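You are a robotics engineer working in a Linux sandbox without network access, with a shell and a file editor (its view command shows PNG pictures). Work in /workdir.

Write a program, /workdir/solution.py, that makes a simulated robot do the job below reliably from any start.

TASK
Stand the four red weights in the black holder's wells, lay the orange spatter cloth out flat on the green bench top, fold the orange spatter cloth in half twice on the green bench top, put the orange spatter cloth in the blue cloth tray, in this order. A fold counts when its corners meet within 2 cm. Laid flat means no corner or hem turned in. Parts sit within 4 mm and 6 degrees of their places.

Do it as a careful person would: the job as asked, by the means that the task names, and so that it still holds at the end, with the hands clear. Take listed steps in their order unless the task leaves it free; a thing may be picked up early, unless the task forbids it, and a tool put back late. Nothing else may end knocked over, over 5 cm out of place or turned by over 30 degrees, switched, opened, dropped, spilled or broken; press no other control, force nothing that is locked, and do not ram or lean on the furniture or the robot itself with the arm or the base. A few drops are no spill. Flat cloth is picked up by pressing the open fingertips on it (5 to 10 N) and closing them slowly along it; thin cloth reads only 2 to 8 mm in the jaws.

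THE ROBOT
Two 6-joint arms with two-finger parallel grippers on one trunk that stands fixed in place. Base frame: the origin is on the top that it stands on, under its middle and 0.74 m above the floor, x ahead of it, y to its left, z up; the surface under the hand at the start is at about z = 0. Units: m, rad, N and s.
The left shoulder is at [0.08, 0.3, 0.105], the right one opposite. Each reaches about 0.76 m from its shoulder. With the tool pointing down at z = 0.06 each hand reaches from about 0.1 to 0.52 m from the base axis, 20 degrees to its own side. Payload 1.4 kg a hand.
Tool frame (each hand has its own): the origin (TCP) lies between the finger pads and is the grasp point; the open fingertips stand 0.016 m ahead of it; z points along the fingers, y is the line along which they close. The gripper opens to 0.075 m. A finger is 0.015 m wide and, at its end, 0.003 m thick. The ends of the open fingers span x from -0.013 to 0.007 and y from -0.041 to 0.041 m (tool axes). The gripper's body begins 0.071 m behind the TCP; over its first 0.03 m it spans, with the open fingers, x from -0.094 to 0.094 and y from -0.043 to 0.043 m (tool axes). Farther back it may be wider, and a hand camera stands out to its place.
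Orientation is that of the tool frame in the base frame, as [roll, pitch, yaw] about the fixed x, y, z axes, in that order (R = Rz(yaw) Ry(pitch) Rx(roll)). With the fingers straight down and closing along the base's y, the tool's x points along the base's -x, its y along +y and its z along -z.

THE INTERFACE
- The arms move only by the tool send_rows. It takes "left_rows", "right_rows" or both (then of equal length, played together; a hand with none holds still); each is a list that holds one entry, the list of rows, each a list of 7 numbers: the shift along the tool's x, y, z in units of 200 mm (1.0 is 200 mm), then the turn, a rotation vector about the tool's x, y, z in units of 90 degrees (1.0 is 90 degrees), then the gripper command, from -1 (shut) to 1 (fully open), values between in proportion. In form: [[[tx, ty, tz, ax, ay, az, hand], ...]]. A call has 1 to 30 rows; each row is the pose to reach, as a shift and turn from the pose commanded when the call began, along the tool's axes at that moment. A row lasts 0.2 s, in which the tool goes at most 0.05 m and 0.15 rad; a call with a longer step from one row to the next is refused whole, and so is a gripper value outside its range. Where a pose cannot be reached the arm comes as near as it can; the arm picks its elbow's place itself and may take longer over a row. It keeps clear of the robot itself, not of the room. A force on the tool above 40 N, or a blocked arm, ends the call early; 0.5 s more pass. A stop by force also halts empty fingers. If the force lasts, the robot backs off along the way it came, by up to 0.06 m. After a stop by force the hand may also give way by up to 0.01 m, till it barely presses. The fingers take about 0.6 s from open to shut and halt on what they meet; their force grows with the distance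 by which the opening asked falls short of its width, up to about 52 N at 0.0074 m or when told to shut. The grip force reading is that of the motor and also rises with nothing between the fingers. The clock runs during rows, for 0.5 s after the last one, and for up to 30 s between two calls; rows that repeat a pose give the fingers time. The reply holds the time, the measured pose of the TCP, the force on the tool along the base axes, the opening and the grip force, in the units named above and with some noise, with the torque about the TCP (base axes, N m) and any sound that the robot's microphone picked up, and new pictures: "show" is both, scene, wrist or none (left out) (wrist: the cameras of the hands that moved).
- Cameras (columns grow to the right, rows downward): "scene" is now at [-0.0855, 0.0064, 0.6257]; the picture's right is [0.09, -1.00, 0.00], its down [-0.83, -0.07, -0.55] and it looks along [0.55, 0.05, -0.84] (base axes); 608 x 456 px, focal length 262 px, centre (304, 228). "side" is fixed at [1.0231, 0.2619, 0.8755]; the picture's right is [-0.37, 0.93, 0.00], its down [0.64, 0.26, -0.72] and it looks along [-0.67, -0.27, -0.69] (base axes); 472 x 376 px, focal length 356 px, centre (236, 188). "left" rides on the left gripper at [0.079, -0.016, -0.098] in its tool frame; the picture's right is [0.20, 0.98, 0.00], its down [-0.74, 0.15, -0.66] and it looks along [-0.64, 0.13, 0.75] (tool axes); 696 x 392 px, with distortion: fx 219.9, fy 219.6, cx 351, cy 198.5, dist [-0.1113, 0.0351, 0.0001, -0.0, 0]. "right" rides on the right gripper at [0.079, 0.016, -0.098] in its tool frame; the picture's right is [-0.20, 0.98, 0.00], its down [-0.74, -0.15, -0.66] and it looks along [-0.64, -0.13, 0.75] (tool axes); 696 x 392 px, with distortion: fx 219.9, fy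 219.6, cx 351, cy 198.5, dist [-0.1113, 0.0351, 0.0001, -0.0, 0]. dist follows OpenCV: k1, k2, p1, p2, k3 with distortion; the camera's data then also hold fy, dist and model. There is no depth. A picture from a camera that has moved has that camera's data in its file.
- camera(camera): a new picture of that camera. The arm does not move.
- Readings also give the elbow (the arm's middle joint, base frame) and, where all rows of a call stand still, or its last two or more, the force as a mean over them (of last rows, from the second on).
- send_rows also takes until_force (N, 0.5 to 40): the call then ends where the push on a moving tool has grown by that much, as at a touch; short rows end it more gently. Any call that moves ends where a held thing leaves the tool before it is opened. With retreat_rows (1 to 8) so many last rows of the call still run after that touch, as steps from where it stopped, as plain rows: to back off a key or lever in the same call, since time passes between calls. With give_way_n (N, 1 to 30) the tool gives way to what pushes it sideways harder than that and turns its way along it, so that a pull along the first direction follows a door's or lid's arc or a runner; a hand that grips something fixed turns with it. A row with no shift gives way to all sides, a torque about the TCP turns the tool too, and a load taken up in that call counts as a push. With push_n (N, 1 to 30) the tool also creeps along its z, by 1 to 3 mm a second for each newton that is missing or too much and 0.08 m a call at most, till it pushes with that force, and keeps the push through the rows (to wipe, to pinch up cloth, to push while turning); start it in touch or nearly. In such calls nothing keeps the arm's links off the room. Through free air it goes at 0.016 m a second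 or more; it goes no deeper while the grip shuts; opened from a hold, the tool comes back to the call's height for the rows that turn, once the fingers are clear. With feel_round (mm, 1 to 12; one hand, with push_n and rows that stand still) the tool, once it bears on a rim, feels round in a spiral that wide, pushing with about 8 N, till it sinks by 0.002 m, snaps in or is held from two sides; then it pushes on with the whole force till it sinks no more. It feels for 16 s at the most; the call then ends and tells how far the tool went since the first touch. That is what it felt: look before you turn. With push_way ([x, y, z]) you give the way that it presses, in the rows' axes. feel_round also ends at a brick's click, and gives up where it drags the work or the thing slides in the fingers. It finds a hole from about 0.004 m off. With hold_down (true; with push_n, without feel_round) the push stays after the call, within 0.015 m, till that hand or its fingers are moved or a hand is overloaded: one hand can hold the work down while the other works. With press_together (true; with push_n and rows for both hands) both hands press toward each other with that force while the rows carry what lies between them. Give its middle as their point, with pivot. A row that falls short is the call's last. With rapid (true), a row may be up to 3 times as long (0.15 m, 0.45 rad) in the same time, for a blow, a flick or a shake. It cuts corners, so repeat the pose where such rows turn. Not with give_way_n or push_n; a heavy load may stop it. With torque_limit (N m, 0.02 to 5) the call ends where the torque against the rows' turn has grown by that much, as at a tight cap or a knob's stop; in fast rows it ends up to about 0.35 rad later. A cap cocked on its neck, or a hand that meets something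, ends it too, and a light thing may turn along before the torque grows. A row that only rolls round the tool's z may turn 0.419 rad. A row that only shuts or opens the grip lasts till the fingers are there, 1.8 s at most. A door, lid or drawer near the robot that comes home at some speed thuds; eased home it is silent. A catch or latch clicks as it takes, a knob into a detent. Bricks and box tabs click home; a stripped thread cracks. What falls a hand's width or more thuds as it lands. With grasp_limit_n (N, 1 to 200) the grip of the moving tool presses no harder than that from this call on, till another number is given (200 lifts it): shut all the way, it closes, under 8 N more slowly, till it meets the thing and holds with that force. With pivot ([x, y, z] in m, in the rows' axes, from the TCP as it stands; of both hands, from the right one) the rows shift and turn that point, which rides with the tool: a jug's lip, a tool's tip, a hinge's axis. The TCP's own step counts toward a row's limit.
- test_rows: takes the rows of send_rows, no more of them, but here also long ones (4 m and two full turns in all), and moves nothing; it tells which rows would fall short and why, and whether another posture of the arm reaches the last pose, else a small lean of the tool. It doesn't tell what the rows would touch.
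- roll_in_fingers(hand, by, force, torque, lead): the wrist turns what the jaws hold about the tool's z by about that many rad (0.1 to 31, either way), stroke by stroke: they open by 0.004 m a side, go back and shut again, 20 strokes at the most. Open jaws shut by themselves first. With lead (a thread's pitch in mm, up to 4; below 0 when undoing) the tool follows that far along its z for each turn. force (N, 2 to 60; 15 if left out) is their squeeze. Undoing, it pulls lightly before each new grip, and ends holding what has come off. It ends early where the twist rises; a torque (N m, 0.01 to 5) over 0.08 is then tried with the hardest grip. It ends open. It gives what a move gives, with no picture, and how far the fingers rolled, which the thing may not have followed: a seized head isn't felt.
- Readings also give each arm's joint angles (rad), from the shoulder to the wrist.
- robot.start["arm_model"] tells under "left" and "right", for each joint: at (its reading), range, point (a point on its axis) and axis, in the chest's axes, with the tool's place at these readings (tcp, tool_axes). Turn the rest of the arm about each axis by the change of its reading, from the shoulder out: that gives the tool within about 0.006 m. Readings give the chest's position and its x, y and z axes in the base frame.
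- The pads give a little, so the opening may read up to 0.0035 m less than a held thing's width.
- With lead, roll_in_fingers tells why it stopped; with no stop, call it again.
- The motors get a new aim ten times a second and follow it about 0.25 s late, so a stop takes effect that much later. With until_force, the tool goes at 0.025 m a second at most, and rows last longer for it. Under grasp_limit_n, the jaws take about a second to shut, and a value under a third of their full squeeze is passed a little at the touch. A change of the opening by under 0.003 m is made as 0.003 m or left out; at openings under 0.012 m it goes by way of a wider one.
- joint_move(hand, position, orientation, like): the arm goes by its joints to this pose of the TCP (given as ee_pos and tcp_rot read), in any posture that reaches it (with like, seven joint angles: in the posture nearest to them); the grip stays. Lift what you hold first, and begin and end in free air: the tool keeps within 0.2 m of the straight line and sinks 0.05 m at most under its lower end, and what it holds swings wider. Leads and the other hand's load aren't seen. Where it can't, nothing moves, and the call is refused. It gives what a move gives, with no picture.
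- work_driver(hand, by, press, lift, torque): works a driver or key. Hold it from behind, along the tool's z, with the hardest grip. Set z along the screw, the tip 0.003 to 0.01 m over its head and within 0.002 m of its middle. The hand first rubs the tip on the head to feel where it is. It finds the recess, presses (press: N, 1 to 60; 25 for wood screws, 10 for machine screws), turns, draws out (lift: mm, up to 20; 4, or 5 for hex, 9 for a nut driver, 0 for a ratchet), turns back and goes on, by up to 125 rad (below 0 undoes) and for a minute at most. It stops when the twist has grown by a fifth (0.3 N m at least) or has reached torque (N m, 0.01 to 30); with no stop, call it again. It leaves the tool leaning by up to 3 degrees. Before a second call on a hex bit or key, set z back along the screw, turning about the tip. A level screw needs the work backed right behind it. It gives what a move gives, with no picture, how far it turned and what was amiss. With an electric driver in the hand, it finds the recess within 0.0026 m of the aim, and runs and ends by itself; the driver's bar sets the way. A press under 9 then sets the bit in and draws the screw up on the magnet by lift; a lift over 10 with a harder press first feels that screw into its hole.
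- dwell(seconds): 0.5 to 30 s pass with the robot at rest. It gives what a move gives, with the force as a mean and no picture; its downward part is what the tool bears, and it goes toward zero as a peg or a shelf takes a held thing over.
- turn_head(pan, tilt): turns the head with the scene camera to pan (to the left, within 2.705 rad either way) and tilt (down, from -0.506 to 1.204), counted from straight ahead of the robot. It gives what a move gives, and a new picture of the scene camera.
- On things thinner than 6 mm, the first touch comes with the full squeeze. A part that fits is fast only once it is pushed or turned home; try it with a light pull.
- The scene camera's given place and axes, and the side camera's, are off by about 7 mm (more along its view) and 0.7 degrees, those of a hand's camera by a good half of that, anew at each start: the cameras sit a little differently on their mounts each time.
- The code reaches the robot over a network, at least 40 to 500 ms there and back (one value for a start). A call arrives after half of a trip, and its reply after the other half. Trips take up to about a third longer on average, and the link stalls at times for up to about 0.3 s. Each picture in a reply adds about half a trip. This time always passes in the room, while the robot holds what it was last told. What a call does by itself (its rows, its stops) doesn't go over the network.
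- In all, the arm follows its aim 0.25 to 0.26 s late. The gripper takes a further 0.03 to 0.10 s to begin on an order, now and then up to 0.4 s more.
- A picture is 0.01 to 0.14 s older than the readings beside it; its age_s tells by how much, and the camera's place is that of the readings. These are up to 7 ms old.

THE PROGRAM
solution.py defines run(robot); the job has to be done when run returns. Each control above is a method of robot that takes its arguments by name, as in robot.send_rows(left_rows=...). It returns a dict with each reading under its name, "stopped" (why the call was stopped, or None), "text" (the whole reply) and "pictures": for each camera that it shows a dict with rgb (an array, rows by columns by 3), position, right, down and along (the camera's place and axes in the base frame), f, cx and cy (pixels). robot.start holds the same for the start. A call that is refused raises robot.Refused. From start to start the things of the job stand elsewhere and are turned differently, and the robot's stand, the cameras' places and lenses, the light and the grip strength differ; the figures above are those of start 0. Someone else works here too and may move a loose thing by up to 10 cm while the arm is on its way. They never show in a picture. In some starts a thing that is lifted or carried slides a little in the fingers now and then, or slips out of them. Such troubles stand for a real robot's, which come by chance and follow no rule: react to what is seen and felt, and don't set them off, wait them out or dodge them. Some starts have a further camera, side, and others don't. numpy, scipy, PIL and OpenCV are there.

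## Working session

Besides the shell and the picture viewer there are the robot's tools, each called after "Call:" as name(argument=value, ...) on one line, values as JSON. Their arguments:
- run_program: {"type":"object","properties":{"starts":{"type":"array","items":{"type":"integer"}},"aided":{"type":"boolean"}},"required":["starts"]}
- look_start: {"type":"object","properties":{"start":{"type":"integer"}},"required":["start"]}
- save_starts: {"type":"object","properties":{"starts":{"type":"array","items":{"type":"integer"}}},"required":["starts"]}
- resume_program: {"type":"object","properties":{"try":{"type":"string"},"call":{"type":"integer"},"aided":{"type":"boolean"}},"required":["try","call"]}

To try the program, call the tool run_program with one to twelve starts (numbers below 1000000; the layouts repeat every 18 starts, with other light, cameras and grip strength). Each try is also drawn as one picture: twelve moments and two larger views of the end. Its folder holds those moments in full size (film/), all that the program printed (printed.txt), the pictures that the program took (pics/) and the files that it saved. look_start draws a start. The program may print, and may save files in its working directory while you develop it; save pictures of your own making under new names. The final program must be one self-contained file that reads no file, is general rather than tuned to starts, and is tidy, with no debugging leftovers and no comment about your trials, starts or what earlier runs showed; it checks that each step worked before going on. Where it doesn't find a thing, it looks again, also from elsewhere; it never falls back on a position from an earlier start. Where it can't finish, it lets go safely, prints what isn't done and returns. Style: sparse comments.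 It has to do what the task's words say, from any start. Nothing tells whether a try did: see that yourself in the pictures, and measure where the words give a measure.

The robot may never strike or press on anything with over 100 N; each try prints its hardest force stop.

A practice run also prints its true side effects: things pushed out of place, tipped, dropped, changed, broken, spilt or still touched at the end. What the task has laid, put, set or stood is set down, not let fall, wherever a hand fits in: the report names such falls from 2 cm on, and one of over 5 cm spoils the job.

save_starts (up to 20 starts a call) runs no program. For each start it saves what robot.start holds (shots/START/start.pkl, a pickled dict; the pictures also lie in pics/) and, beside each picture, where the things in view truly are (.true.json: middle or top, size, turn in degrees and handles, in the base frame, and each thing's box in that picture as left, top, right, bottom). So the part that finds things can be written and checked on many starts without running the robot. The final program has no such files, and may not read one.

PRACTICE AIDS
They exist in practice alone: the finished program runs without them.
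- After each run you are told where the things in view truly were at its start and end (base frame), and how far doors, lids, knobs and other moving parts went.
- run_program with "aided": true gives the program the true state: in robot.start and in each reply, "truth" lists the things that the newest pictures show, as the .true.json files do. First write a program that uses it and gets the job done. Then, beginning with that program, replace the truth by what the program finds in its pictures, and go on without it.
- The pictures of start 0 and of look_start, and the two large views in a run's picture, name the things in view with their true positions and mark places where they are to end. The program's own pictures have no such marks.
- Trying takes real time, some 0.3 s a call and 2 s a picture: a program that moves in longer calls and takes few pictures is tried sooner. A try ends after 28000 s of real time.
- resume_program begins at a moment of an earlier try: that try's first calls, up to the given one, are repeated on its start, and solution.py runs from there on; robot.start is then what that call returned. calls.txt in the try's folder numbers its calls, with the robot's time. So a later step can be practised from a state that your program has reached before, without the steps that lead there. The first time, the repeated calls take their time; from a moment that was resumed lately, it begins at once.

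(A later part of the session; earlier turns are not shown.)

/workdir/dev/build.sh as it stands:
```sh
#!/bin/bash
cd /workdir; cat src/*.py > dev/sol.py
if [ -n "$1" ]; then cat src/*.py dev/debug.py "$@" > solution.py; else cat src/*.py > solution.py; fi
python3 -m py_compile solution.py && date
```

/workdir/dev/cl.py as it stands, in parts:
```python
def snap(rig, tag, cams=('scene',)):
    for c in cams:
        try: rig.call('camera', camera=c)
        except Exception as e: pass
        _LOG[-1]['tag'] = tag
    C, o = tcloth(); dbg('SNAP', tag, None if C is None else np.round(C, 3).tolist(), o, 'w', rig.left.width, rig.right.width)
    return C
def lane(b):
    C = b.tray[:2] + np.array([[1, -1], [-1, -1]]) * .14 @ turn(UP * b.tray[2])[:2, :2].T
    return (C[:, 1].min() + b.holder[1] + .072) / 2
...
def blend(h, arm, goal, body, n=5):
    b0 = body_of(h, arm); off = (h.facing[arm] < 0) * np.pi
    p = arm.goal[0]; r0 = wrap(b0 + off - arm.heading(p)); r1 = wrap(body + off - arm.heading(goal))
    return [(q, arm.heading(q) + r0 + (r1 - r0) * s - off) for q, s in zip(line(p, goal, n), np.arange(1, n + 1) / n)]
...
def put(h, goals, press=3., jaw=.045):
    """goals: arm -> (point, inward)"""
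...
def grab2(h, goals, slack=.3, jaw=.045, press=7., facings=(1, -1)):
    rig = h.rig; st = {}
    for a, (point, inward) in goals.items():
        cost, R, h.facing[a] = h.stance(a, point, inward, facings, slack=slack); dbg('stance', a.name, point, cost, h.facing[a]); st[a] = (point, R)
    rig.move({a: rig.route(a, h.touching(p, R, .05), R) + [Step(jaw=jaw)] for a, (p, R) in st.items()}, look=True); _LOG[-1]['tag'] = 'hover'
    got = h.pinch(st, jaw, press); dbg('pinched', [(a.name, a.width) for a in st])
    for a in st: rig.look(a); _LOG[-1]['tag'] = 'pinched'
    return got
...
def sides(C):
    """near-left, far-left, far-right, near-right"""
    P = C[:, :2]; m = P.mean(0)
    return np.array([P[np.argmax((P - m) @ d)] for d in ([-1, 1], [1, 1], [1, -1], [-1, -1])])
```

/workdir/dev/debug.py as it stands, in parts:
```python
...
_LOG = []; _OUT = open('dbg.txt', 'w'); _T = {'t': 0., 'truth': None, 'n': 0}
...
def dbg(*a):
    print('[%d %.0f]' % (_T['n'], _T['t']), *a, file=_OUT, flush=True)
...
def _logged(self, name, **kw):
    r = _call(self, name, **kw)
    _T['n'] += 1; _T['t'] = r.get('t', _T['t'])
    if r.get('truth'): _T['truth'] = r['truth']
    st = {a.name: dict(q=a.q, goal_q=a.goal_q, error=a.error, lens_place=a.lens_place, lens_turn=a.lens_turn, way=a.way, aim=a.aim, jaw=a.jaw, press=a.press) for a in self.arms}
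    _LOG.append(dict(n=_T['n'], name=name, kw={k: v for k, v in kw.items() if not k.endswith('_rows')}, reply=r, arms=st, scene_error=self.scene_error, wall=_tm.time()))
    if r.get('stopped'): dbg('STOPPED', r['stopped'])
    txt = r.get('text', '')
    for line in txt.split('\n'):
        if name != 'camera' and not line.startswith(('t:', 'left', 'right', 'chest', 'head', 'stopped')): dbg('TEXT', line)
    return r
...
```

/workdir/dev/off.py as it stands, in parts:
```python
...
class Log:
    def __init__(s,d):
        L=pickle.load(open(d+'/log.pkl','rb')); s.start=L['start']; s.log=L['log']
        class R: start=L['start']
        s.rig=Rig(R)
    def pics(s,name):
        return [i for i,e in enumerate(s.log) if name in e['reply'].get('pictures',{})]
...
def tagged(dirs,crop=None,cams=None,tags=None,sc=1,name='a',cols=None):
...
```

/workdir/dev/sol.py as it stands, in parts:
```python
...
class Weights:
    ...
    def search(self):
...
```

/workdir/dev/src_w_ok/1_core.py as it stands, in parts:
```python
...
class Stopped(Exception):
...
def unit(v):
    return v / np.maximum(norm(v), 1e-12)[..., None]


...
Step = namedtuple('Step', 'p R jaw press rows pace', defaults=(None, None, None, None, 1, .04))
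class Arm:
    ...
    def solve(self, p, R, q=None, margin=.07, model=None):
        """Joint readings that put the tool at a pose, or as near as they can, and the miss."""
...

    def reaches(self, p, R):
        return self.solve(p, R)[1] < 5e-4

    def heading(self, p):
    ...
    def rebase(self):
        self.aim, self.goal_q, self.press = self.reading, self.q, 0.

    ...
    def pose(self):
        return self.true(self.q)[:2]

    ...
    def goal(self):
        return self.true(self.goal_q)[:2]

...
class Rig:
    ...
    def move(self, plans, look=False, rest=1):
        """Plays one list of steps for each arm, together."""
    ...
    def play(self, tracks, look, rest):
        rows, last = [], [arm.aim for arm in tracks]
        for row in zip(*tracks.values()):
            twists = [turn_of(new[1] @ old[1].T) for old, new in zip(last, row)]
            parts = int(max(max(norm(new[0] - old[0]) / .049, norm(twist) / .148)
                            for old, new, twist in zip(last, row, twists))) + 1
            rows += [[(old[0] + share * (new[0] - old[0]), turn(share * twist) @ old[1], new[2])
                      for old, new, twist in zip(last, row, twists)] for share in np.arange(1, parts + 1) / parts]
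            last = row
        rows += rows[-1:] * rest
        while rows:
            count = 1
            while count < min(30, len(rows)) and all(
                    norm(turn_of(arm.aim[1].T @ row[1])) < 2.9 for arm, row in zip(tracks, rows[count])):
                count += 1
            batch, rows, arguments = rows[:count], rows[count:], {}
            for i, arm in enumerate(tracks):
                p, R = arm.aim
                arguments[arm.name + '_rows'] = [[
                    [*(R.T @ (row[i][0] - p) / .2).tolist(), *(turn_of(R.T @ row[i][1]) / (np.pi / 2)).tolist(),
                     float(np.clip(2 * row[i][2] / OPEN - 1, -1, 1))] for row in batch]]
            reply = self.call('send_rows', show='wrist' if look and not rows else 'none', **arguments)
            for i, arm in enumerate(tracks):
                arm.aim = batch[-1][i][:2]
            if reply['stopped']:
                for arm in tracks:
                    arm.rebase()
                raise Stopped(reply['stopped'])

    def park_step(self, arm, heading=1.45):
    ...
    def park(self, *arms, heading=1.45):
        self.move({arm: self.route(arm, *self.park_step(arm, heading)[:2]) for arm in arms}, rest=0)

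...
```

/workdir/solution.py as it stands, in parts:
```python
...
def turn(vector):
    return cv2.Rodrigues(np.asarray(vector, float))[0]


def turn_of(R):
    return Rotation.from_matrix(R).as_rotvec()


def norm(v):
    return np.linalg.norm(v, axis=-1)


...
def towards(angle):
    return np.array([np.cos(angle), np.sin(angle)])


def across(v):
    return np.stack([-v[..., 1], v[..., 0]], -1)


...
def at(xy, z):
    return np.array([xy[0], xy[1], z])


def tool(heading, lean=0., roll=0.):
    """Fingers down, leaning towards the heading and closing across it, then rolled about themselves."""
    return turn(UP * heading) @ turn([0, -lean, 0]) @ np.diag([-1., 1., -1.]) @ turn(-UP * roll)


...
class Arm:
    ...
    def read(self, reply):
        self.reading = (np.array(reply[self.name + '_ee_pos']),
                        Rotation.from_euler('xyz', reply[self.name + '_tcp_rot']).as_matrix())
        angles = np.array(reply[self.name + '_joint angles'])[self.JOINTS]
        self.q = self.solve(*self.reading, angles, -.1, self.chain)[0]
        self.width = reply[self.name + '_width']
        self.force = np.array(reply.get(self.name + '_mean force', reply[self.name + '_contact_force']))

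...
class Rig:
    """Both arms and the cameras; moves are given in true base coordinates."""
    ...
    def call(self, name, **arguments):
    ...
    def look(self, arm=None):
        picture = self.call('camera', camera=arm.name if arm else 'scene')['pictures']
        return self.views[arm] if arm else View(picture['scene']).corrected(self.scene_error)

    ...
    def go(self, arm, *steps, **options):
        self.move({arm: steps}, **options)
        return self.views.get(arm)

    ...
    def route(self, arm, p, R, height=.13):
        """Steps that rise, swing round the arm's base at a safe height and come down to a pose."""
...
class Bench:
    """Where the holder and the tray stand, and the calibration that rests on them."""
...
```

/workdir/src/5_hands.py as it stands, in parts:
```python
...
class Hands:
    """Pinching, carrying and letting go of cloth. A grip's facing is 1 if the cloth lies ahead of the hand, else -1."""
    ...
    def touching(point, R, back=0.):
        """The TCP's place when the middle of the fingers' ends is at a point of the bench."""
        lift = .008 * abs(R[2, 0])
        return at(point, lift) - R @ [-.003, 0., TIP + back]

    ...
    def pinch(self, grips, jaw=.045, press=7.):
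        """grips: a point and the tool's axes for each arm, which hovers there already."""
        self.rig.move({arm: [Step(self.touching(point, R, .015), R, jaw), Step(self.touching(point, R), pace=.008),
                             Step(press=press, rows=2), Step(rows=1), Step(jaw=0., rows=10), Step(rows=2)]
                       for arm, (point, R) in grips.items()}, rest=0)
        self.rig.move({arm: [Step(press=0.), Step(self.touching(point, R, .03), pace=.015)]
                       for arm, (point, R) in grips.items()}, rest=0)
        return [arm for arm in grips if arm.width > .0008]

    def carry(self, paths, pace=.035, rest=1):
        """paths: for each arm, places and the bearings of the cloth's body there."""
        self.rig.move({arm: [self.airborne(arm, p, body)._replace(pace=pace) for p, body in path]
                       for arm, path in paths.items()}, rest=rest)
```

```bash
cd /workdir/dev; cat > resume.py <<'E'
"""usage: resume.py TRY CALL files...   builds solution.py with the state after that call embedded"""
import sys, pickle, base64, zlib, subprocess, numpy as np
d, n = '/workdir/runs/' + sys.argv[1], int(sys.argv[2])
L = pickle.load(open(d + '/log.pkl', 'rb'))
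e = [e for e in L['log'] if e['n'] == n][0]
def plain(x):
    if isinstance(x, dict): return {k: plain(v) for k, v in x.items() if k not in ('rgb', 'text')}
    if isinstance(x, (list, tuple)): return [plain(v) for v in x]
    if isinstance(x, np.ndarray): return x.tolist()
    if isinstance(x, np.generic): return x.item()
    return x
# the aim is updated after the call returns: take the state logged at the beginning of the next call if there is one
nxt = [x for x in L['log'] if x['n'] == n + 1]
arms = e.get('after') or (nxt[0]['arms'] if nxt and nxt[0]['name'] == 'camera' else e['arms'])
assert e['name'] == 'camera' or 'after' in e or (nxt and nxt[0]['name'] == 'camera'), 'resume at a camera call'
st = plain(dict(start=L['start'], arms=arms, scene_error=e['scene_error'], holder=L['holder'], tray=L['tray'], n=n, extra=e.get('extra', {})))
open('/workdir/dev/_state.py', 'w').write('\n_STATE = ' + repr(st) + '''
_START = _STATE['start']
def resumed(robot):
    class R: start = _START
    rig = Rig(R); rig.robot = robot
    for a in rig.arms:
        for k, v in _STATE['arms'][a.name].items():
            setattr(a, k, tuple(np.array(x) for x in v) if k == 'aim' else np.array(v) if isinstance(v, list) else v)
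    rig.scene_error = np.array(_STATE['scene_error']); _T['n'] = _STATE['n']
    b = Bench(rig); b.holder, b.tray = np.array(_STATE['holder']), np.array(_STATE['tray'])
    b.holder_arm, b.tray_arm = sorted(rig.arms, key=lambda arm: norm(arm.base - b.holder[:2]))
    b.view = rig.look()
    return rig, b
''')
subprocess.run(['/workdir/dev/build.sh', 'dev/_state.py'] + sys.argv[3:])
E
python3 - <<'E'
s=open('/workdir/dev/off.py').read()
s=s.replace("        class R: start=L['start']\n","        class R: start=L['start']\n        s.holder,s.tray=L.get('holder'),L.get('tray')\n")
open('/workdir/dev/off.py','w').write(s)
s=open('/workdir/dev/debug.py').read()
s=s.replace("if name != 'camera' and not","if name not in ('camera', 'test_rows') and not")
open('/workdir/dev/debug.py','w').write(s)
E
cat > e_map.py <<'E'
@guarded
def run(robot):
    rig, b = resumed(robot); a = rig.left
    res = []
    def test(poses):
        p, R = a.aim
        rows = [[*(R.T @ (q - p) / .2).tolist(), *(turn_of(R.T @ Q) / (np.pi / 2)).tolist(), 0.] for q, Q in poses]
        try: return rig.call('test_rows', left_rows=[rows])['text']
        except robot.Refused as e: return 'REFUSED ' + str(e)
    rig.go(a, *rig.route(a, at(a.base + .27 * towards(-.6), .08), tool(-.6)))
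    for z in (.018, .045):
      for roll in (0, .5, 1., 1.5):
        for lean in (-.5, -.25, 0, .3):
            rs = np.arange(.24, .07, -.01)
            t = test([(at(a.base + r * towards(-.6), z), tool(-.6 + roll, 0) if lean == 0 else turn(lean * at(-across(towards(-.6)), 0)) @ tool(-.6 + roll)) for r in rs])
            dbg('MAP', z, roll, lean, t[:420].replace('\n', ' | '))
E
grep -n "camera" ../runs/010_start16/calls.txt | tail -3; python3 resume.py 010_start16 130 dev/cl.py dev/e_map.py
```

```text
122:122 311.3 s camera
127:127 322.7 s camera
130:130 329.1 s camera
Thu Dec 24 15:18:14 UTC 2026
```

Call:
resume_program(try="010_start16", call=130, aided=true)

```text
start 16: the program ran to its end; ended at 338 s after 34 calls; force stops 0; side effects: none; picture: runs/011_start16/film.png
truly, at the start (base frame, m): red cloth weight middle [0.436, -0.221, 0.023], turned 67.0 degrees; red cloth weight middle [0.447, -0.362, 0.023], turned 47.0 degrees; red cloth weight middle [0.516, -0.195, 0.023], turned -90.0 degrees; red cloth weight middle [0.505, -0.441, 0.023], turned 49.0 degrees; orange spatter cloth middle [0.265, 0.1, 0.022], its own corners [[0.245, -0.031, 0.001], [0.344, 0.072, 0.002], [0.155, 0.233, 0.001], [0.251, -0.006, 0.033]], 19% lying open; green bench top top [0.235, 0.05, 0.0], turned 90.0 degrees; cloth tray top [0.318, 0.458, 0.004], turned 92.0 degrees; blue cloth tray middle [0.318, 0.458, 0.015], turned 92.0 degrees
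truly, at the end (base frame, m): red cloth weight middle [0.272, -0.274, 0.028], turned 73.0 degrees; red cloth weight middle [0.273, -0.346, 0.028], turned 44.0 degrees; red cloth weight middle [0.346, -0.273, 0.028], turned -97.0 degrees; red cloth weight middle [0.345, -0.347, 0.028], turned 57.0 degrees; orange spatter cloth middle [0.336, 0.013, 0.003], its own corners [[0.536, -0.192, 0.001], [0.224, -0.158, 0.017], [0.214, 0.215, 0.004], [0.519, 0.22, 0.002]], 83% lying open; green bench top top [0.235, 0.05, 0.0], turned 90.0 degrees; cloth tray top [0.318, 0.458, 0.004], turned 92.0 degrees; blue cloth tray middle [0.318, 0.458, 0.015], turned 92.0 degrees
```

```bash
cd /workdir; cut -c1-400 runs/011_start16/dbg.txt | head -12; tail -3 runs/011_start16/calls.txt; head -2 runs/011_start16/calls.txt
```

```text
[133 335] MAP 0.018 0 -0.5 left hand would fall short: row 15, 16, 17 (row 15: the arm would meet the robot's body; short by 0.007 m and 0.0 rad; no clear posture reaches the last pose from here; it does with the tool turned by [0.157, 0.209, 0.0] rad about the base axes)
[134 335] MAP 0.018 0 -0.25 left hand would fall short: row 12, 13, 14, 15, 16, 17 (row 12: the arm would meet the robot's body; short by 0.005 m and 0.0 rad; no clear posture reaches the last pose from here; it does with the tool turned by [0.314, 0.419, 0.0] rad about the base axes)
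[135 335] MAP 0.018 0 0 left hand would fall short: row 9, 10, 11, 12, 13, 14, 15, 16, 17 (row 9: the arm would meet the robot's body; short by 0.004 m and 0.0 rad; no clear posture reaches the last pose from here)
[136 335] MAP 0.018 0 0.3 left hand would fall short: row 7, 8, 9, 10, 11, 12, 13, 14, 15, 16, 17 (row 7: the arm would meet the robot's body; short by 0.006 m and 0.0 rad; no clear posture reaches the last pose from here)
[137 335] MAP 0.018 0.5 -0.5 every row is in reach
[138 335] MAP 0.018 0.5 -0.25 left hand would fall short: row 17 (row 17: the arm would meet the robot's body; short by 0.012 m and 0.0 rad; no clear posture reaches the last pose from here; it does with the tool turned by [0.052, 0.262, 0.035] rad about the base axes)
[139 335] MAP 0.018 0.5 0 left hand would fall short: row 14, 15, 16, 17 (row 14: the arm would meet the robot's body; short by 0.012 m and 0.0 rad; no clear posture reaches the last pose from here; it does with the tool turned by [0.262, -0.035, 0.0] rad about the base axes)
[140 335] MAP 0.018 0.5 0.3 left hand would fall short: row 7, 8, 9, 10, 11, 12, 13, 14, 15, 16, 17 (row 7: the arm would meet the robot's body; short by 0.011 m and 0.0 rad; no clear posture reaches the last pose from here; it does with the tool turned by [0.419, 0.314, 0.052] rad about the base axes)
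[141 335] MAP 0.018 1.0 -0.5 every row is in reach
[142 335] MAP 0.018 1.0 -0.25 every row is in reach
[143 335] MAP 0.018 1.0 0 every row is in reach
[144 335] MAP 0.018 1.0 0.3 left hand would fall short: row 11, 12, 13, 14, 16, 17 (row 11: the arm would meet the robot's body; short by 0.005 m and 0.0 rad; no clear posture reaches the last pose from here; it does with the tool turned by [0.227, 0.471, -0.035] rad about the base axes)
162 337.5 s test_rows
163 337.6 s test_rows
164 337.7 s test_rows
1 0.9 s joint_move
2 1.9 s joint_move
```

```bash
cd /workdir; python3 - <<'E'
import re
for l in open('runs/011_start16/dbg.txt'):
    if 'MAP' in l:
        w=l.split(); m=re.search(r'row (\d+)',l); why=re.search(r'\(row \d+: ([^;]*)',l)
        print(w[3:6], 'ok to .08' if not m else 'ok to %.2f'%(.24-.01*(int(m[1])-2)), why[1] if why else '')
E
```

```text
['0.018', '0', '-0.5'] ok to 0.11 the arm would meet the robot's body
['0.018', '0', '-0.25'] ok to 0.14 the arm would meet the robot's body
['0.018', '0', '0'] ok to 0.17 the arm would meet the robot's body
['0.018', '0', '0.3'] ok to 0.19 the arm would meet the robot's body
['0.018', '0.5', '-0.5'] ok to .08 
['0.018', '0.5', '-0.25'] ok to 0.09 the arm would meet the robot's body
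['0.018', '0.5', '0'] ok to 0.12 the arm would meet the robot's body
['0.018', '0.5', '0.3'] ok to 0.19 the arm would meet the robot's body
['0.018', '1.0', '-0.5'] ok to .08 
['0.018', '1.0', '-0.25'] ok to .08 
['0.018', '1.0', '0'] ok to .08 
['0.018', '1.0', '0.3'] ok to 0.15 the arm would meet the robot's body
['0.018', '1.5', '-0.5'] ok to .08 
['0.018', '1.5', '-0.25'] ok to .08 
['0.018', '1.5', '0'] ok to 0.09 the arm would meet the robot's body
['0.018', '1.5', '0.3'] ok to 0.12 the arm would meet the robot's body
['0.045', '0', '-0.5'] ok to 0.11 the arm would meet the robot's body
['0.045', '0', '-0.25'] ok to 0.14 the arm would meet the robot's body
['0.045', '0', '0'] ok to 0.17 the arm would meet the robot's body
['0.045', '0', '0.3'] ok to 0.19 the arm would meet the robot's body
['0.045', '0.5', '-0.5'] ok to .08 
['0.045', '0.5', '-0.25'] ok to 0.09 the arm would meet the robot's body
['0.045', '0.5', '0'] ok to 0.12 the arm would meet the robot's body
['0.045', '0.5', '0.3'] ok to 0.15 the arm would meet the robot's body
['0.045', '1.0', '-0.5'] ok to .08 
['0.045', '1.0', '-0.25'] ok to .08 
['0.045', '1.0', '0'] ok to 0.09 the arm would meet the robot's body
['0.045', '1.0', '0.3'] ok to 0.11 the arm would meet the robot's body
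['0.045', '1.5', '-0.5'] ok to .08 
['0.045', '1.5', '-0.25'] ok to 0.09 the arm would meet the robot's body
['0.045', '1.5', '0'] ok to 0.11 the arm would meet the robot's body
['0.045', '1.5', '0.3'] ok to 0.12 the arm would meet the robot's body
```

```bash
cd /workdir; python3 - <<'E'
s=open('src/1_core.py').read()
s=s.replace('''    def reaches(self, p, R):
        return self.solve(p, R)[1] < 5e-4
''','''    def clears_base(self, p, R):
        lens, wrist = p + R @ self.lens_place, p - .1 * R[:, 2]
        return p[2] > .2 or norm(lens[:2] - self.base) > .1 and norm(wrist[:2] - self.base) > .115

    def reaches(self, p, R):
        return self.clears_base(p, R) and self.solve(p, R)[1] < 5e-4
''')
open('src/1_core.py','w').write(s)
s=open('dev/debug.py').read()
s+='''
_play = Rig.play
def _played(self, tracks, look, rest):
    try: _play(self, tracks, look, rest)
    finally:
        _LOG[-1]['after'] = {a.name: dict(q=a.q, goal_q=a.goal_q, error=a.error, lens_place=a.lens_place, lens_turn=a.lens_turn, way=a.way, aim=a.aim, jaw=a.jaw, press=a.press) for a in self.arms}
    for a in tracks:
        if norm(a.pose[0] - a.goal[0]) > .014: dbg('SHORT', a.name, 'goal', a.goal[0], 'is', a.pose[0])
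Rig.play = _played
'''
open('dev/debug.py','w').write(s)
s=open('src/5_hands.py').read()
s=s.replace('''        self.rig.move({arm: [Step(self.touching(point, R, .015), R, jaw), Step(self.touching(point, R), pace=.008),
                             Step(press=press, rows=2), Step(rows=1), Step(jaw=0., rows=10), Step(rows=2)]
                       for arm, (point, R) in grips.items()}, rest=0)
''','''        self.rig.move({arm: [Step(self.touching(point, R, .015), R, jaw), Step(self.touching(point, R), pace=.008),
                             Step(press=press, rows=2)] for arm, (point, R) in grips.items()}, rest=1)
        try:
            self.rig.move({arm: [Step(jaw=0., rows=10), Step(rows=2)] for arm in grips}, rest=0)
        except Stopped:
            self.rig.move({arm: [Step(self.touching(point, R), R, 0., press), Step(rows=3)]
                           for arm, (point, R) in grips.items()}, rest=0)
''')
open('src/5_hands.py','w').write(s)
E
cat > dev/e_c3.py <<'E'
def corner_goals(P, Q, centre, depth=.025):
    out = []
    for c in (P, Q):
        d = unit(centre - c); out.append((c + depth * d, d))
    return out
@guarded
def run(robot):
    rig, b = resumed(robot); h = Hands(rig); A, B = rig.arms; mid = lane(b); dbg('mid', mid)
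    C = snap(rig, 'start'); Q = sides(C); l, r = Q[1], Q[2]; e = unit(r - l); n = -across(e)
    gl, gr = corner_goals(l, r, (l + r) / 2 + n * norm(l - r) / 2)
    grab2(h, {A: gl, B: gr}, slack=.45, facings=(-1,))
    span = norm(gl[0] - gr[0]) - .005
    def both(x, z, n=4, body=-.7): return {a: blend(h, a, np.array([x, mid + a.side * span / 2, z]), -a.side * (np.pi / 2 - body), n) for a in rig.arms}
    h.carry(both(.42, .25)); h.carry(both(.3, .44), rest=3)
    snap(rig, 'hang', ('scene', 'side'))
    h.carry(both(.33, .38, 2)); h.carry(both(.62, .07, 6), pace=.03); h.carry(both(.67, .04, 2), pace=.02)
    snap(rig, 'laid', ('scene', 'side'))
    rig.move({a: [Step(jaw=.05, rows=4), Step(a.goal[0] + [-.02, 0, .06])] for a in rig.arms})
    rig.park(*rig.arms)
    C = snap(rig, 'over', ('scene', 'side')); Q = sides(C); l, r = Q[0], Q[3]; e = unit(r - l); n = across(e)
    dbg('sides', norm(C - np.roll(C, 1, 0)))
    gl, gr = corner_goals(l, r, (l + r) / 2 + n * norm(l - r) / 2)
    grab2(h, {A: gl, B: gr}, slack=.45, facings=(1,))
    span = norm(gl[0] - gr[0])
    h.carry(both(.2, .03, body=.5), pace=.02)
    put(h, {a: (np.array([.185, mid + a.side * span / 2]), towards(-a.side * np.pi / 4)) for a in rig.arms})
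    rig.park(*rig.arms)
    C = snap(rig, 'flat', ('scene', 'side')); dbg('sides', norm(C - np.roll(C, 1, 0)))
E
python3 dev/resume.py 010_start16 130 dev/cl.py dev/e_c3.py
```

```text
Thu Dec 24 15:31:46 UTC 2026
```

Call:
resume_program(try="010_start16", call=130, aided=true)

```text
start 16: the program ran to its end; ended at 396 s after 29 calls; force stops 1, the hardest at 43 N; side effects: spatter cloth is still touched; picture: runs/012_start16/film.png
truly, at the start (base frame, m): red cloth weight middle [0.436, -0.221, 0.023], turned 67.0 degrees; red cloth weight middle [0.447, -0.362, 0.023], turned 47.0 degrees; red cloth weight middle [0.516, -0.195, 0.023], turned -90.0 degrees; red cloth weight middle [0.505, -0.441, 0.023], turned 49.0 degrees; orange spatter cloth middle [0.265, 0.1, 0.022], its own corners [[0.245, -0.031, 0.001], [0.344, 0.072, 0.002], [0.155, 0.233, 0.001], [0.251, -0.006, 0.033]], 19% lying open; green bench top top [0.235, 0.05, 0.0], turned 90.0 degrees; cloth tray top [0.318, 0.458, 0.004], turned 92.0 degrees; blue cloth tray middle [0.318, 0.458, 0.015], turned 92.0 degrees
truly, at the end (base frame, m): red cloth weight middle [0.272, -0.274, 0.028], turned 73.0 degrees; red cloth weight middle [0.273, -0.346, 0.028], turned 44.0 degrees; red cloth weight middle [0.346, -0.273, 0.028], turned -97.0 degrees; red cloth weight middle [0.345, -0.347, 0.028], turned 57.0 degrees; orange spatter cloth middle [0.29, -0.043, 0.012], its own corners [[0.486, -0.22, 0.003], [0.221, -0.115, 0.006], [0.235, 0.153, 0.017], [0.257, -0.056, 0.001]], 32% lying open; green bench top top [0.235, 0.05, 0.0], turned 90.0 degrees; cloth tray top [0.318, 0.458, 0.004], turned 92.0 degrees; blue cloth tray middle [0.318, 0.458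, 0.015], turned 92.0 degrees
^^^^^^^^^^^^^^^^
  File "solution.py", line 968, in _played
    try: _play(self, tracks, look, rest)
         ~~~~~^^^^^^^^^^^^^^^^^^^^^^^^^^
  File "solution.py", line 268, in play
    raise Stopped(reply['stopped'])
<run_path>.Stopped: stopped in row 10 (right hand): the force on the tool passed its limit at 43 N (the readings are from after the stop); the commanded pose is now the measured one
```

```bash
cd /workdir/dev; cut -c1-200 ../runs/012_start16/dbg.txt | tail -40; python3 -c "
from off import *
tagged(['../runs/012_start16'],cols=6,sc=.9)
"
```

```text
[149 365] SHORT right goal [ 0.0936 -0.578   0.14  ] is [ 0.0929 -0.5764  0.0929]
[151 365] SNAP over [[0.631, -0.154, -0.1], [0.426, -0.229, 0.005], [0.312, 0.063, 0.012], [0.421, -0.154, 0.001]] 0.32 w 0.05 0.05
[151 365] sides [0.233  0.2422 0.3135 0.2431]
[151 365] stance left [0.3349 0.053 ] 0.005035898378482795 1
[151 365] stance right [ 0.436  -0.2061] 0.03886085451338853 1
[152 377] SHORT left goal [0.3321 0.0542 0.066 ] is [0.3273 0.0446 0.0258]
[152 377] SHORT right goal [ 0.4348 -0.2089  0.066 ] is [ 0.4322 -0.2081  0.0213]
[154 387] SHORT left goal [0.3321 0.0542 0.016 ] is [0.3199 0.035  0.0187]
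[155 389] SHORT left goal [0.3321 0.0542 0.046 ] is [0.3227 0.0378 0.0234]
[155 389] SHORT right goal [ 0.4348 -0.2089  0.046 ] is [ 0.4276 -0.2071  0.0195]
[155 389] pinched [('left', 0.0018), ('right', 0.0038)]
[158 393] SHORT left goal [0.2    0.1758 0.03  ] is [0.2465 0.1329 0.0154]
[158 393] SHORT right goal [ 0.2    -0.1023  0.03  ] is [ 0.2358 -0.1014  0.0164]
[158 393] put stance left 0.3043626425295821
[158 393] put stance right 0.00243561891497488
[159 396] STOPPED stopped in row 10 (right hand): the force on the tool passed its limit at 43 N (the readings are from after the stop); the commanded pose is now the measured one
[159 396] TEXT stops so far: 1, the hardest at 43 N
[159 396] Traceback (most recent call last):
  File "solution.py", line 950, in g
    f(robot)
    ~^^^^^^^
  File "solution.py", line 1108, in run
    put(h, {a: (np.array([.185, mid + a.side * span / 2]), towards(-a.side * np.pi / 4)) for a in rig.arms})
    ~~~^^^^^^^^^^^^^^^^^^^^^^^^^^^^^^^^^^^^^^^^^^^^^^^^^^^^^^^^^^^^^^^^^^^^^^^^^^^^^^^^^^^^^^^^^^^^^^^^^^^^^
  File "solution.py", line 1035, in put
    rig.move({a: [Step(h.touching(p, R, .012), R, pace=.02), Step(h.touching(p, R), pace=.008), Step(press=press, rows=2),
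    ~~~~~~~~^^^^^^^^^^^^^^^^^^^^^^^^^^^^^^^^^^^^^^^^^^^^^^^^^^^^^^^^^^^^^^^^^^^^^^^^^^^^^^^^^^^^^^^^^^^^^^^^^^^^^^^^^^^^^^
                  Step(jaw=jaw, rows=6), Step(press=0.), Step(h.touching(p, R, .05), pace=.02)] for a, (p, R) in st.items()}, look=True)
                  ^^^^^^^^^^^^^^^^^^^^^^^^^^^^^^^^^^^^^^^^^^^^^^^^^^^^^^^^^^^^^^^^^^^^^^^^^^^^^^^^^^^^^^^^^^^^^^^^^^^^^^^^^^^^^^^^^^^^^^
  File "solution.py", line 235, in move
    self.play(tracks, look, rest)
    ~~~~~~~~~^^^^^^^^^^^^^^^^^^^^
  File "solution.py", line 968, in _played
    try: _play(self, tracks, look, rest)
         ~~~~~^^^^^^^^^^^^^^^^^^^^^^^^^^
  File "solution.py", line 268, in play
    raise Stopped(reply['stopped'])
<run_path>.Stopped: stopped in row 10 (right hand): the force on the tool passed its limit at 43 N (the readings are from after the stop); the commanded pose is now the measured one

[159 396] real 247
```

View /workdir/view/a.png

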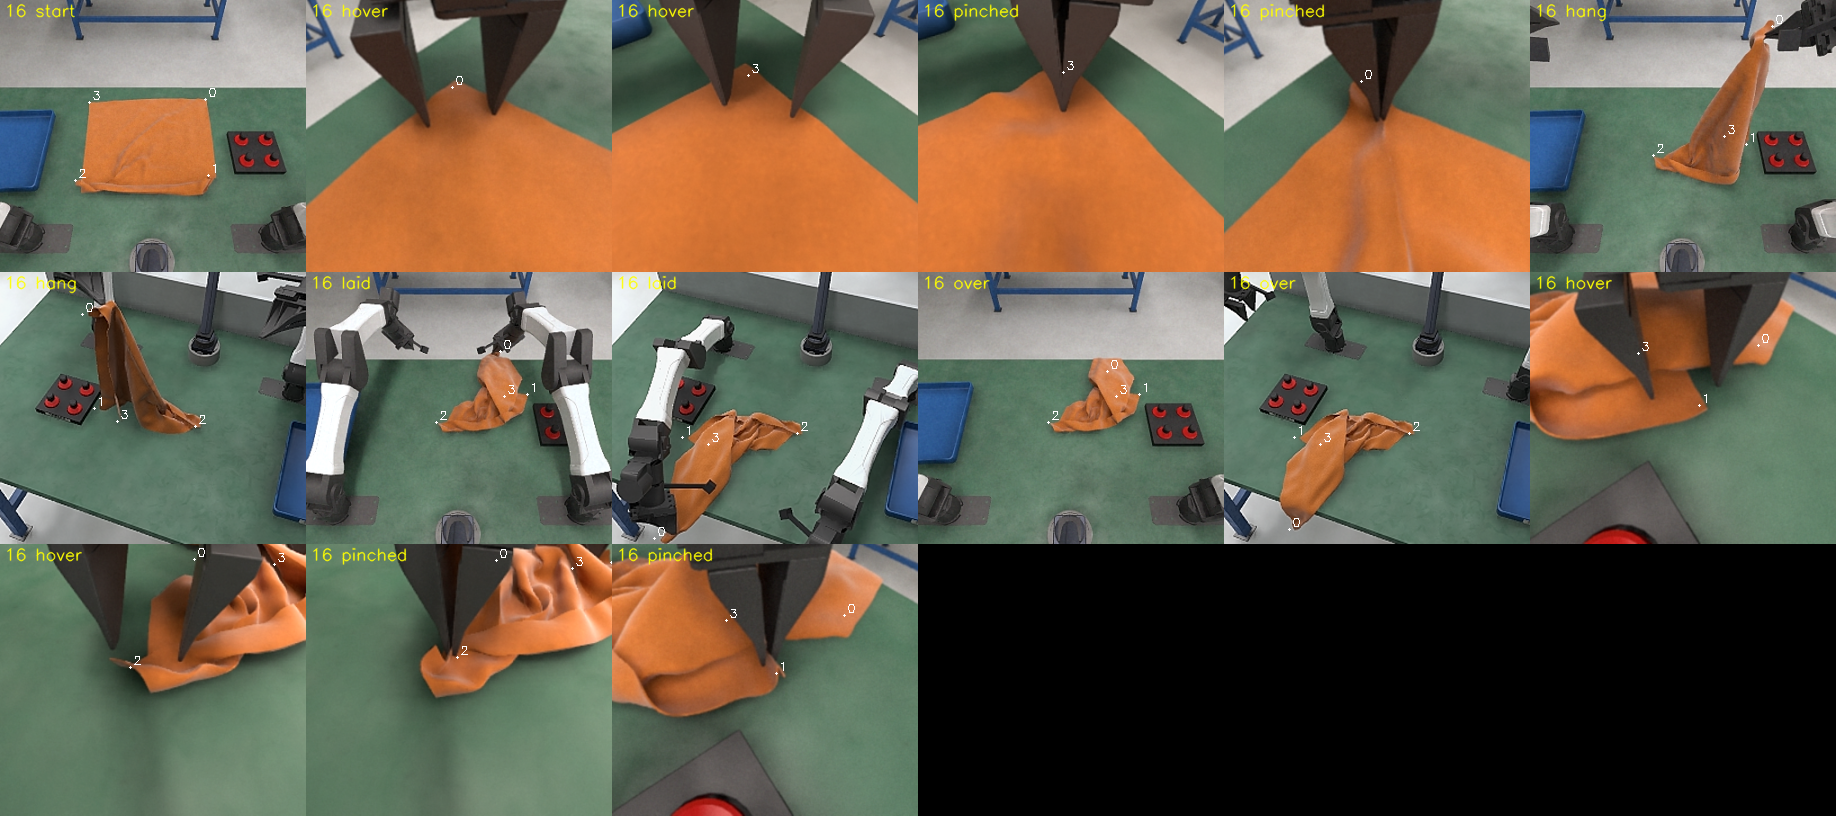

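```bash
cd /workdir/dev; cut -c1-220 ../runs/012_start16/dbg.txt | head -24; python3 - <<'E'
from off import *
L=Log('../runs/012_start16')
for e in L.log:
    r=e['reply']
    if 'after' in e:
        print(e['n'],round(r['t']),*[(np.round(np.array(r[a+'_ee_pos'])-e['after'][a]['aim'][0],3), np.round(r[a+'_contact_force']),r[a+'_width']) for a in('left','right')])
print(L.log[16]['reply']['text'])
E
```

```text
[131 0] mid 0.03672539213484282
[132 0] SNAP start [[0.536, -0.192, 0.001], [0.224, -0.158, 0.017], [0.214, 0.215, 0.004], [0.519, 0.22, 0.002]] 0.83 w 0.0749 0.0749
[132 0] stance left [0.5021 0.2016] 0.0498609284160803 -1
[132 0] stance right [ 0.5176 -0.1751] 0.10686673154189025 -1
[133 335] SHORT left goal [0.5    0.1994 0.066 ] is [0.5039 0.1799 0.0296]
[133 335] SHORT right goal [ 0.5105 -0.1686  0.0662] is [ 0.5084 -0.1661  0.0226]
[134 337] SHORT left goal [0.5    0.1994 0.016 ] is [0.5035 0.1796 0.0207]
[135 340] SHORT left goal [0.5    0.1994 0.016 ] is [0.5043 0.1769 0.0202]
[136 342] SHORT left goal [0.5    0.1994 0.046 ] is [0.506  0.1794 0.0243]
[136 342] SHORT right goal [ 0.512  -0.1699  0.0463] is [ 0.508  -0.1663  0.0214]
[136 342] pinched [('left', 0.0), ('right', 0.0014)]
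[139 344] SHORT left goal [0.42   0.2227 0.25  ] is [0.4255 0.2085 0.2168]
[139 344] SHORT right goal [ 0.42   -0.1493  0.25  ] is [ 0.4183 -0.1557  0.2068]
[140 347] SHORT left goal [0.3    0.2227 0.44  ] is [0.2995 0.2159 0.4073]
[140 347] SHORT right goal [ 0.3    -0.1493  0.44  ] is [ 0.2931 -0.1554  0.3939]
[142 347] SNAP hang [[0.337, -0.164, 0.38], [0.33, -0.201, 0.03], [0.286, 0.083, 0.021], [0.348, -0.123, 0.029]] 0.15 w 0.0 0.001
[143 349] SHORT left goal [0.33   0.2227 0.38  ] is [0.3381 0.2137 0.3384]
[143 349] SHORT right goal [ 0.33   -0.1493  0.38  ] is [ 0.3314 -0.1505  0.3311]
[144 354] SHORT left goal [0.62   0.2227 0.07  ] is [0.6227 0.196  0.019 ]
[144 354] SHORT right goal [ 0.62   -0.1493  0.07  ] is [ 0.6164 -0.1477  0.0252]
[145 356] SHORT left goal [0.67   0.2227 0.04  ] is [0.6762 0.1925 0.0031]
[145 356] SHORT right goal [ 0.67   -0.1493  0.04  ] is [ 0.6658 -0.1487 -0.007 ]
[147 356] SNAP laid [[0.688, -0.171, -0.044], [0.426, -0.229, 0.005], [0.312, 0.063, 0.012], [0.421, -0.154, 0.001]] 0.34 w 0.0 0.001
[148 359] SHORT left goal [0.65   0.2227 0.1   ] is [0.6629 0.1941 0.0798]
133 335 (array([ 0.005, -0.019, -0.031]), array([-6.,  1., -2.]), 0.0451) (array([-0.001,  0.002, -0.037]), array([-7., -2.,  0.]), 0.0451)
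134 337 (array([ 0.01 , -0.024,  0.032]), array([-2.,  2., 23.]), 0.0451) (array([0.005, 0.014, 0.038]), array([-4.,  0., 26.]), 0.0451)
135 340 (array([ 0.011, -0.027,  0.032]), array([-2.,  1., 22.]), 0.0) (array([0.004, 0.012, 0.037]), array([-2., -0., 26.]), 0.0014)
136 342 (array([ 0.005, -0.019, -0.031]), array([-8.,  2., -0.]), 0.0) (array([-0.005,  0.003, -0.039]), array([-1., -1.,  4.]), 0.0014)
139 344 (array([ 0.005, -0.015, -0.037]), array([ 3., -2.,  3.]), 0.0) (array([-0.   , -0.01 , -0.048]), array([ 3., -1.,  2.]), 0.001)
140 347 (array([ 0.003, -0.007, -0.044]), array([-1., -1., -1.]), 0.0) (array([ 0.001, -0.004, -0.052]), array([-0.,  1., -2.]), 0.001)
143 349 (array([ 0.007, -0.009, -0.039]), array([-1.,  1., -4.]), 0.0) (array([-0.006, -0.004, -0.042]), array([ 0., -1.,  2.]), 0.001)
144 354 (array([ 0.002, -0.028, -0.034]), array([-5.,  1., -0.]), 0.0) (array([-0.01 ,  0.004, -0.036]), array([-8.,  0.,  0.]), 0.001)
145 356 (array([ 0.001, -0.032, -0.028]), array([-9.,  0., -0.]), 0.0) (array([-0.009,  0.002, -0.038]), array([-8., -1.,  0.]), 0.001)
148 359 (array([ 0.014, -0.029, -0.04 ]), array([ 7., -1.,  2.]), 0.05) (array([ 0.002, -0.002, -0.053]), array([ 1., -1., -1.]), 0.05)
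149 365 (array([ 0.029,  0.011, -0.041]), array([1., 4., 0.]), 0.05) (array([ 0.003, -0.006, -0.047]), array([ 1., -4.,  1.]), 0.05)
152 377 (array([-0.004, -0.009, -0.03 ]), array([-1.,  1.,  1.]), 0.0451) (array([-0.003, -0.001, -0.039]), array([-0., -0.,  1.]), 0.0451)
153 379 (array([-0.   , -0.016,  0.027]), array([ 0.,  3., 28.]), 0.0448) (array([ 0.007, -0.001,  0.023]), array([-4.,  0., 31.]), 0.0451)
154 387 (array([-0.007, -0.024,  0.027]), array([-2.,  3., 28.]), 0.008) (array([0.001, 0.001, 0.022]), array([-5.,  1., 31.]), 0.0042)
155 389 (array([-0.01 , -0.014, -0.033]), array([-1.,  0.,  3.]), 0.0018) (array([-0.009, -0.001, -0.037]), array([-1.,  2.,  4.]), 0.0038)
158 393 (array([ 0.045, -0.044, -0.014]), array([ 3., -4., 18.]), 0.0018) (array([ 0.037,  0.   , -0.013]), array([ 6., -1., 24.]), 0.0021)
159 396 (array([0., 0., 0.]), array([-2.,  2.,  8.]), 0.007) (array([0., 0., 0.]), array([ 1., -1., 14.]), 0.0032)
taken
```

```bash
cd /workdir/dev; python3 - <<'E'
from off import *
L=Log('../runs/010_start16')
for k in range(124,133):
    e=L.log[k-1]; r=e['reply']; nx=L.log[k]
    if 'left_ee_pos' in r: print(e['n'],*[(np.round(np.array(r[a+'_ee_pos'])-nx['arms'][a]['aim'][0],3), np.round(turn_of(Rotation.from_euler('xyz',r[a+'_tcp_rot']).as_matrix()@nx['arms'][a]['aim'][1].T),3)) for a in('left','right')])
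L=Log('../runs/012_start16')
for e in L.log[:8]:
    r=e['reply']
    if 'after' in e: print(e['n'],*[(np.round(np.array(r[a+'_ee_pos'])-e['after'][a]['aim'][0],3), np.round(turn_of(Rotation.from_euler('xyz',r[a+'_tcp_rot']).as_matrix()@e['after'][a]['aim'][1].T),3)) for a in('left','right')])
print(L.log[0]['arms']['left']['aim'], Log('../runs/010_start16').log[129]['arms']['left']['aim'])
E
sed -n 128,136p ../runs/012_start16/calls.txt
```

```text
124 (array([ 0.   , -0.007,  0.006]), array([-0.001, -0.026, -0.023])) (array([-0.001,  0.002,  0.008]), array([ 0.031, -0.012,  0.015]))
125 (array([ 0.007, -0.006, -0.002]), array([-0.018, -0.001, -0.01 ])) (array([ 0.003,  0.008, -0.002]), array([ 0.047,  0.023, -0.007]))
126 (array([ 0.004, -0.008,  0.   ]), array([-0.033, -0.001, -0.016])) (array([0.004, 0.011, 0.006]), array([ 0.047,  0.01 , -0.021]))
128 (array([ 0.011, -0.009, -0.037]), array([-0.035, -0.005, -0.073])) (array([ 0.003,  0.009, -0.036]), array([ 0.05 , -0.005,  0.008]))
129 (array([ 0.024, -0.002, -0.041]), array([-0.02 ,  0.013, -0.073])) (array([-0.002,  0.008, -0.049]), array([ 0.016, -0.   , -0.012]))
131 (array([ 0.006, -0.011, -0.037]), array([-0.016, -0.015, -0.032])) (array([-0.005,  0.   , -0.044]), array([ 0.023, -0.01 , -0.025]))
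132 (array([ 0.006, -0.012, -0.032]), array([-0.009, -0.007, -0.049])) (array([-0.003, -0.002, -0.037]), array([ 0.003, -0.001, -0.009]))
133 (array([ 0.005, -0.019, -0.031]), array([-0.016, -0.016, -0.069])) (array([-0.001,  0.002, -0.037]), array([ 0.025, -0.021,  0.014]))
134 (array([ 0.01 , -0.024,  0.032]), array([-0.051, -0.074, -0.067])) (array([0.005, 0.014, 0.038]), array([ 0.062, -0.091,  0.011]))
135 (array([ 0.011, -0.027,  0.032]), array([-0.07 , -0.073, -0.063])) (array([0.004, 0.012, 0.037]), array([ 0.076, -0.076,  0.012]))
136 (array([ 0.005, -0.019, -0.031]), array([-0.019, -0.024, -0.063])) (array([-0.005,  0.003, -0.039]), array([0.038, 0.007, 0.014]))
(array([0.0936, 0.5861, 0.1392]), array([[-0.0888, -0.9959,  0.019 ],
       [-0.9748,  0.0908,  0.2038],
       [-0.2047, -0.0005, -0.9788]])) (array([0.0936, 0.5861, 0.1392]), array([[-0.0888, -0.9959,  0.019 ],
       [-0.9748,  0.0908,  0.2038],
       [-0.2047, -0.0005, -0.9788]]))
128 323.6 s send_rows
129 329.0 s send_rows
130 329.1 s camera
131 329.2 s camera
132 329.4 s camera
133 334.7 s send_rows
134 336.7 s send_rows
135 340.3 s send_rows
136 341.7 s send_rows
```

```bash
cd /workdir/dev; python3 - <<'E'
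from off import *
L=Log('../runs/010_start16')
e=L.log[127]; print(e['reply']['text']); print(e['reply']['stopped'], e['reply'].keys())
E
sed -n 124,130p ../runs/010_start16/calls.txt;  grep -c . ../runs/010_start16/calls.txt; sed -n 105,110p ../runs/010_start6/calls.txt
```

```text
t: 323.6
left_ee_pos: [0.2024, 0.2097, 0.0361]
left_tcp_rot: [-3.129, 0.025, 2.302]
left_contact_force: [1.9, -2.0, 0.7]
left_wrist_torque: [-0.01, 0.07, -0.08]
left_width: 0.0018
left_grip_force: 54.0
left_joint angles: [0.609, -0.192, 0.0, 2.354, 0.96, 1.553, -0.23]
left_elbow: [0.035, 0.317, 0.3638]
left hand out of reach, approached as far as the arm can: row 1 (row 1: the arm would meet the robot's body; short by 0.012 m and 0.052 rad)
right_ee_pos: [0.1952, -0.1322, 0.0368]
right_tcp_rot: [3.072, -0.047, 2.194]
right_contact_force: [2.6, 0.9, 3.4]
right_wrist_torque: [0.03, 0.06, 0.02]
right_width: 0.0024
right_grip_force: 9.5
right_joint angles: [0.649, -0.253, 0.0, 2.414, 0.909, 1.525, 1.6]
right_elbow: [0.0232, -0.328, 0.3608]
left joints allow a turn about the tool's z of: [1.92, 0.0]
right joints allow a turn about the tool's z of: [0.349, -4.014]
chest position: [-0.0001, 0.0, 0.105]
chest axes: [[1.0, 0.0, 0.0], [0.0, 1.0, 0.0], [0.0, 0.0, 1.0]]
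head pan, tilt: [0.0, 1.0]
None dict_keys(['stopped', 'text', 't', 'left_ee_pos', 'left_tcp_rot', 'left_contact_force', 'left_wrist_torque', 'left_width', 'left_grip_force', 'left_joint angles', 'left_elbow', 'left hand out of reach, approached as far as the arm can', 'right_ee_pos', 'right_tcp_rot', 'right_contact_force', 'right_wrist_torque', 'right_width', 'right_grip_force', 'right_joint angles', 'right_elbow', "left joints allow a turn about the tool's z of", "right joints allow a turn about the tool's z of", 'chest position', 'chest axes', 'head pan, tilt', 'truth', 'pictures'])
124 316.9 s send_rows
125 320.2 s send_rows
126 322.6 s send_rows
127 322.7 s camera
128 323.6 s send_rows
129 329.0 s send_rows
130 329.1 s camera
133
105 276.5 s send_rows
106 276.6 s camera
107 285.7 s send_rows
108 291.9 s send_rows
109 295.7 s send_rows
110 295.8 s camera
```

```bash
cd /workdir/dev; python3 - <<'E'
from off import *
import collections
keys=collections.Counter()
for d in sorted(glob.glob('../runs/0[01]*')):
    if not os.path.exists(d+'/log.pkl'): continue
    L=pickle.load(open(d+'/log.pkl','rb'))
    if not isinstance(L,dict) or 'log' not in L: continue
    c=0
    for e in L['log']:
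        for k,v in e['reply'].items():
            keys[k]+=1
            if 'reach' in k and c<3 and e['name']!='test_rows': c+=1; print(d[8:],e['n'],k[:5],str(v)[:150],e['reply'].get(k.split()[0]+'_ee_pos'))
print([ (k,v) for k,v in keys.items() if not k.startswith(('left_','right_'))])
E
```

```text
007_start1 146 right row 6 (row 6: the arm can't take that pose from this posture; short by 0.009 m and 0.0 rad) [0.5717, -0.2664, 0.0869]
010_start11 30 right row 1 (row 1: the arm would meet the robot's body; short by 0.005 m and 0.0 rad) [0.2241, -0.3256, 0.0641]
010_start11 31 right row 3 (row 3: the arm would meet the robot's body; short by 0.004 m and 0.017 rad) [0.2236, -0.3242, 0.0634]
010_start11 33 right row 6 (row 6: the arm would meet the robot's body; short by 0.004 m and 0.0 rad) [0.2244, -0.3254, 0.0652]
010_start16 128 left  row 1 (row 1: the arm would meet the robot's body; short by 0.012 m and 0.052 rad) [0.2024, 0.2097, 0.0361]
[('stopped', 1871), ('text', 1871), ('t', 1558), ('chest position', 1558), ('chest axes', 1558), ('head pan, tilt', 1558), ('truth', 1871), ('pictures', 1871), ("left joints allow a turn about the tool's z of", 409), ("right joints allow a turn about the tool's z of", 1406), ('taken', 281), ('stops so far', 2), ('stopped in row 4 (right hand)', 1), ('right hand out of reach, approached as far as the arm can', 47), ('the right tool went since the first touch', 1), ('stopped in row 8 (right hand)', 2), ('stopped in row 11 (left hand)', 1), ('stopped in row 14 (right hand)', 2), ('stopped in row 5 (right hand)', 1), ('left hand out of reach, approached as far as the arm can', 1), ('left hand would fall short', 22), ('every row is in reach', 10), ('stopped in row 10 (right hand)', 1)]
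```

```bash
cd /workdir; python3 - <<'E'
s=open('src/1_core.py').read()
s=s.replace('''            if reply['stopped']:
                for arm in tracks:
                    arm.rebase()
                raise Stopped(reply['stopped'])
''','''            reason = reply['stopped'] or next((key for key in reply if 'out of reach' in key), None)
            if reason:
                for arm in tracks:
                    arm.rebase()
                raise Stopped(reason)
''')
open('src/1_core.py','w').write(s)
s=open('dev/debug.py').read()
s=s.replace("    txt = r.get('text', '')\n","    for k in r:\n        if 'out of reach' in k: dbg('REACH', k[:5], r[k])\n    txt = r.get('text', '')\n")
open('dev/debug.py','w').write(s)
E
sed -i 's/^    C = snap(rig, .start.); Q = sides(C); l, r = Q\[1\]/    for a in rig.arms: rig.anchor(a, *a.goal)\n&/' dev/e_c3.py; python3 dev/resume.py 010_start16 130 dev/cl.py dev/e_c3.py
cat > dev/show.sh <<'E'
#!/bin/bash
# show.sh RUN [tagged args]
cd /workdir/dev; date; d=$(ls -d ../runs/$1_start* | tr '\n' ' '); for x in $d; do echo $x; grep -v '^ \|^Traceback\|^$' $x/dbg.txt | cut -c1-190 | tail -${N:-40}; done
python3 -c "
from off import *
tagged('$d'.split(),${2:-cols=6,sc=.9})"
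E
chmod +x dev/show.sh
```

```text
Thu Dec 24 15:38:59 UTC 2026
```

Call:
resume_program(try="010_start16", call=130, aided=true)

```text
start 16: the program ran to its end; ended at 389 s after 30 calls; force stops 0; side effects: spatter cloth is still touched; picture: runs/013_start16/film.png
truly, at the start (base frame, m): red cloth weight middle [0.436, -0.221, 0.023], turned 67.0 degrees; red cloth weight middle [0.447, -0.362, 0.023], turned 47.0 degrees; red cloth weight middle [0.516, -0.195, 0.023], turned -90.0 degrees; red cloth weight middle [0.505, -0.441, 0.023], turned 49.0 degrees; orange spatter cloth middle [0.265, 0.1, 0.022], its own corners [[0.245, -0.031, 0.001], [0.344, 0.072, 0.002], [0.155, 0.233, 0.001], [0.251, -0.006, 0.033]], 19% lying open; green bench top top [0.235, 0.05, 0.0], turned 90.0 degrees; cloth tray top [0.318, 0.458, 0.004], turned 92.0 degrees; blue cloth tray middle [0.318, 0.458, 0.015], turned 92.0 degrees
truly, at the end (base frame, m): red cloth weight middle [0.272, -0.274, 0.028], turned 73.0 degrees; red cloth weight middle [0.273, -0.346, 0.028], turned 44.0 degrees; red cloth weight middle [0.346, -0.273, 0.028], turned -97.0 degrees; red cloth weight middle [0.345, -0.347, 0.028], turned 57.0 degrees; orange spatter cloth middle [0.419, 0.034, 0.003], its own corners [[0.622, -0.171, -0.01], [0.228, -0.166, 0.005], [0.216, 0.229, 0.027], [0.614, 0.245, -0.004]], 91% lying open; green bench top top [0.235, 0.05, 0.0], turned 90.0 degrees; cloth tray top [0.318, 0.458, 0.004], turned 92.0 degrees; blue cloth tray middle [0.318, 0.458, 0.015], turned 92.0 degrees
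^^^^^^^^^^^^^^^^^^^^^^^
  File "solution.py", line 235, in move
    self.play(tracks, look, rest)
    ~~~~~~~~~^^^^^^^^^^^^^^^^^^^^
  File "solution.py", line 971, in _played
    try: _play(self, tracks, look, rest)
         ~~~~~^^^^^^^^^^^^^^^^^^^^^^^^^^
  File "solution.py", line 269, in play
    raise Stopped(reason)
<run_path>.Stopped: left hand out of reach, approached as far as the arm can
```

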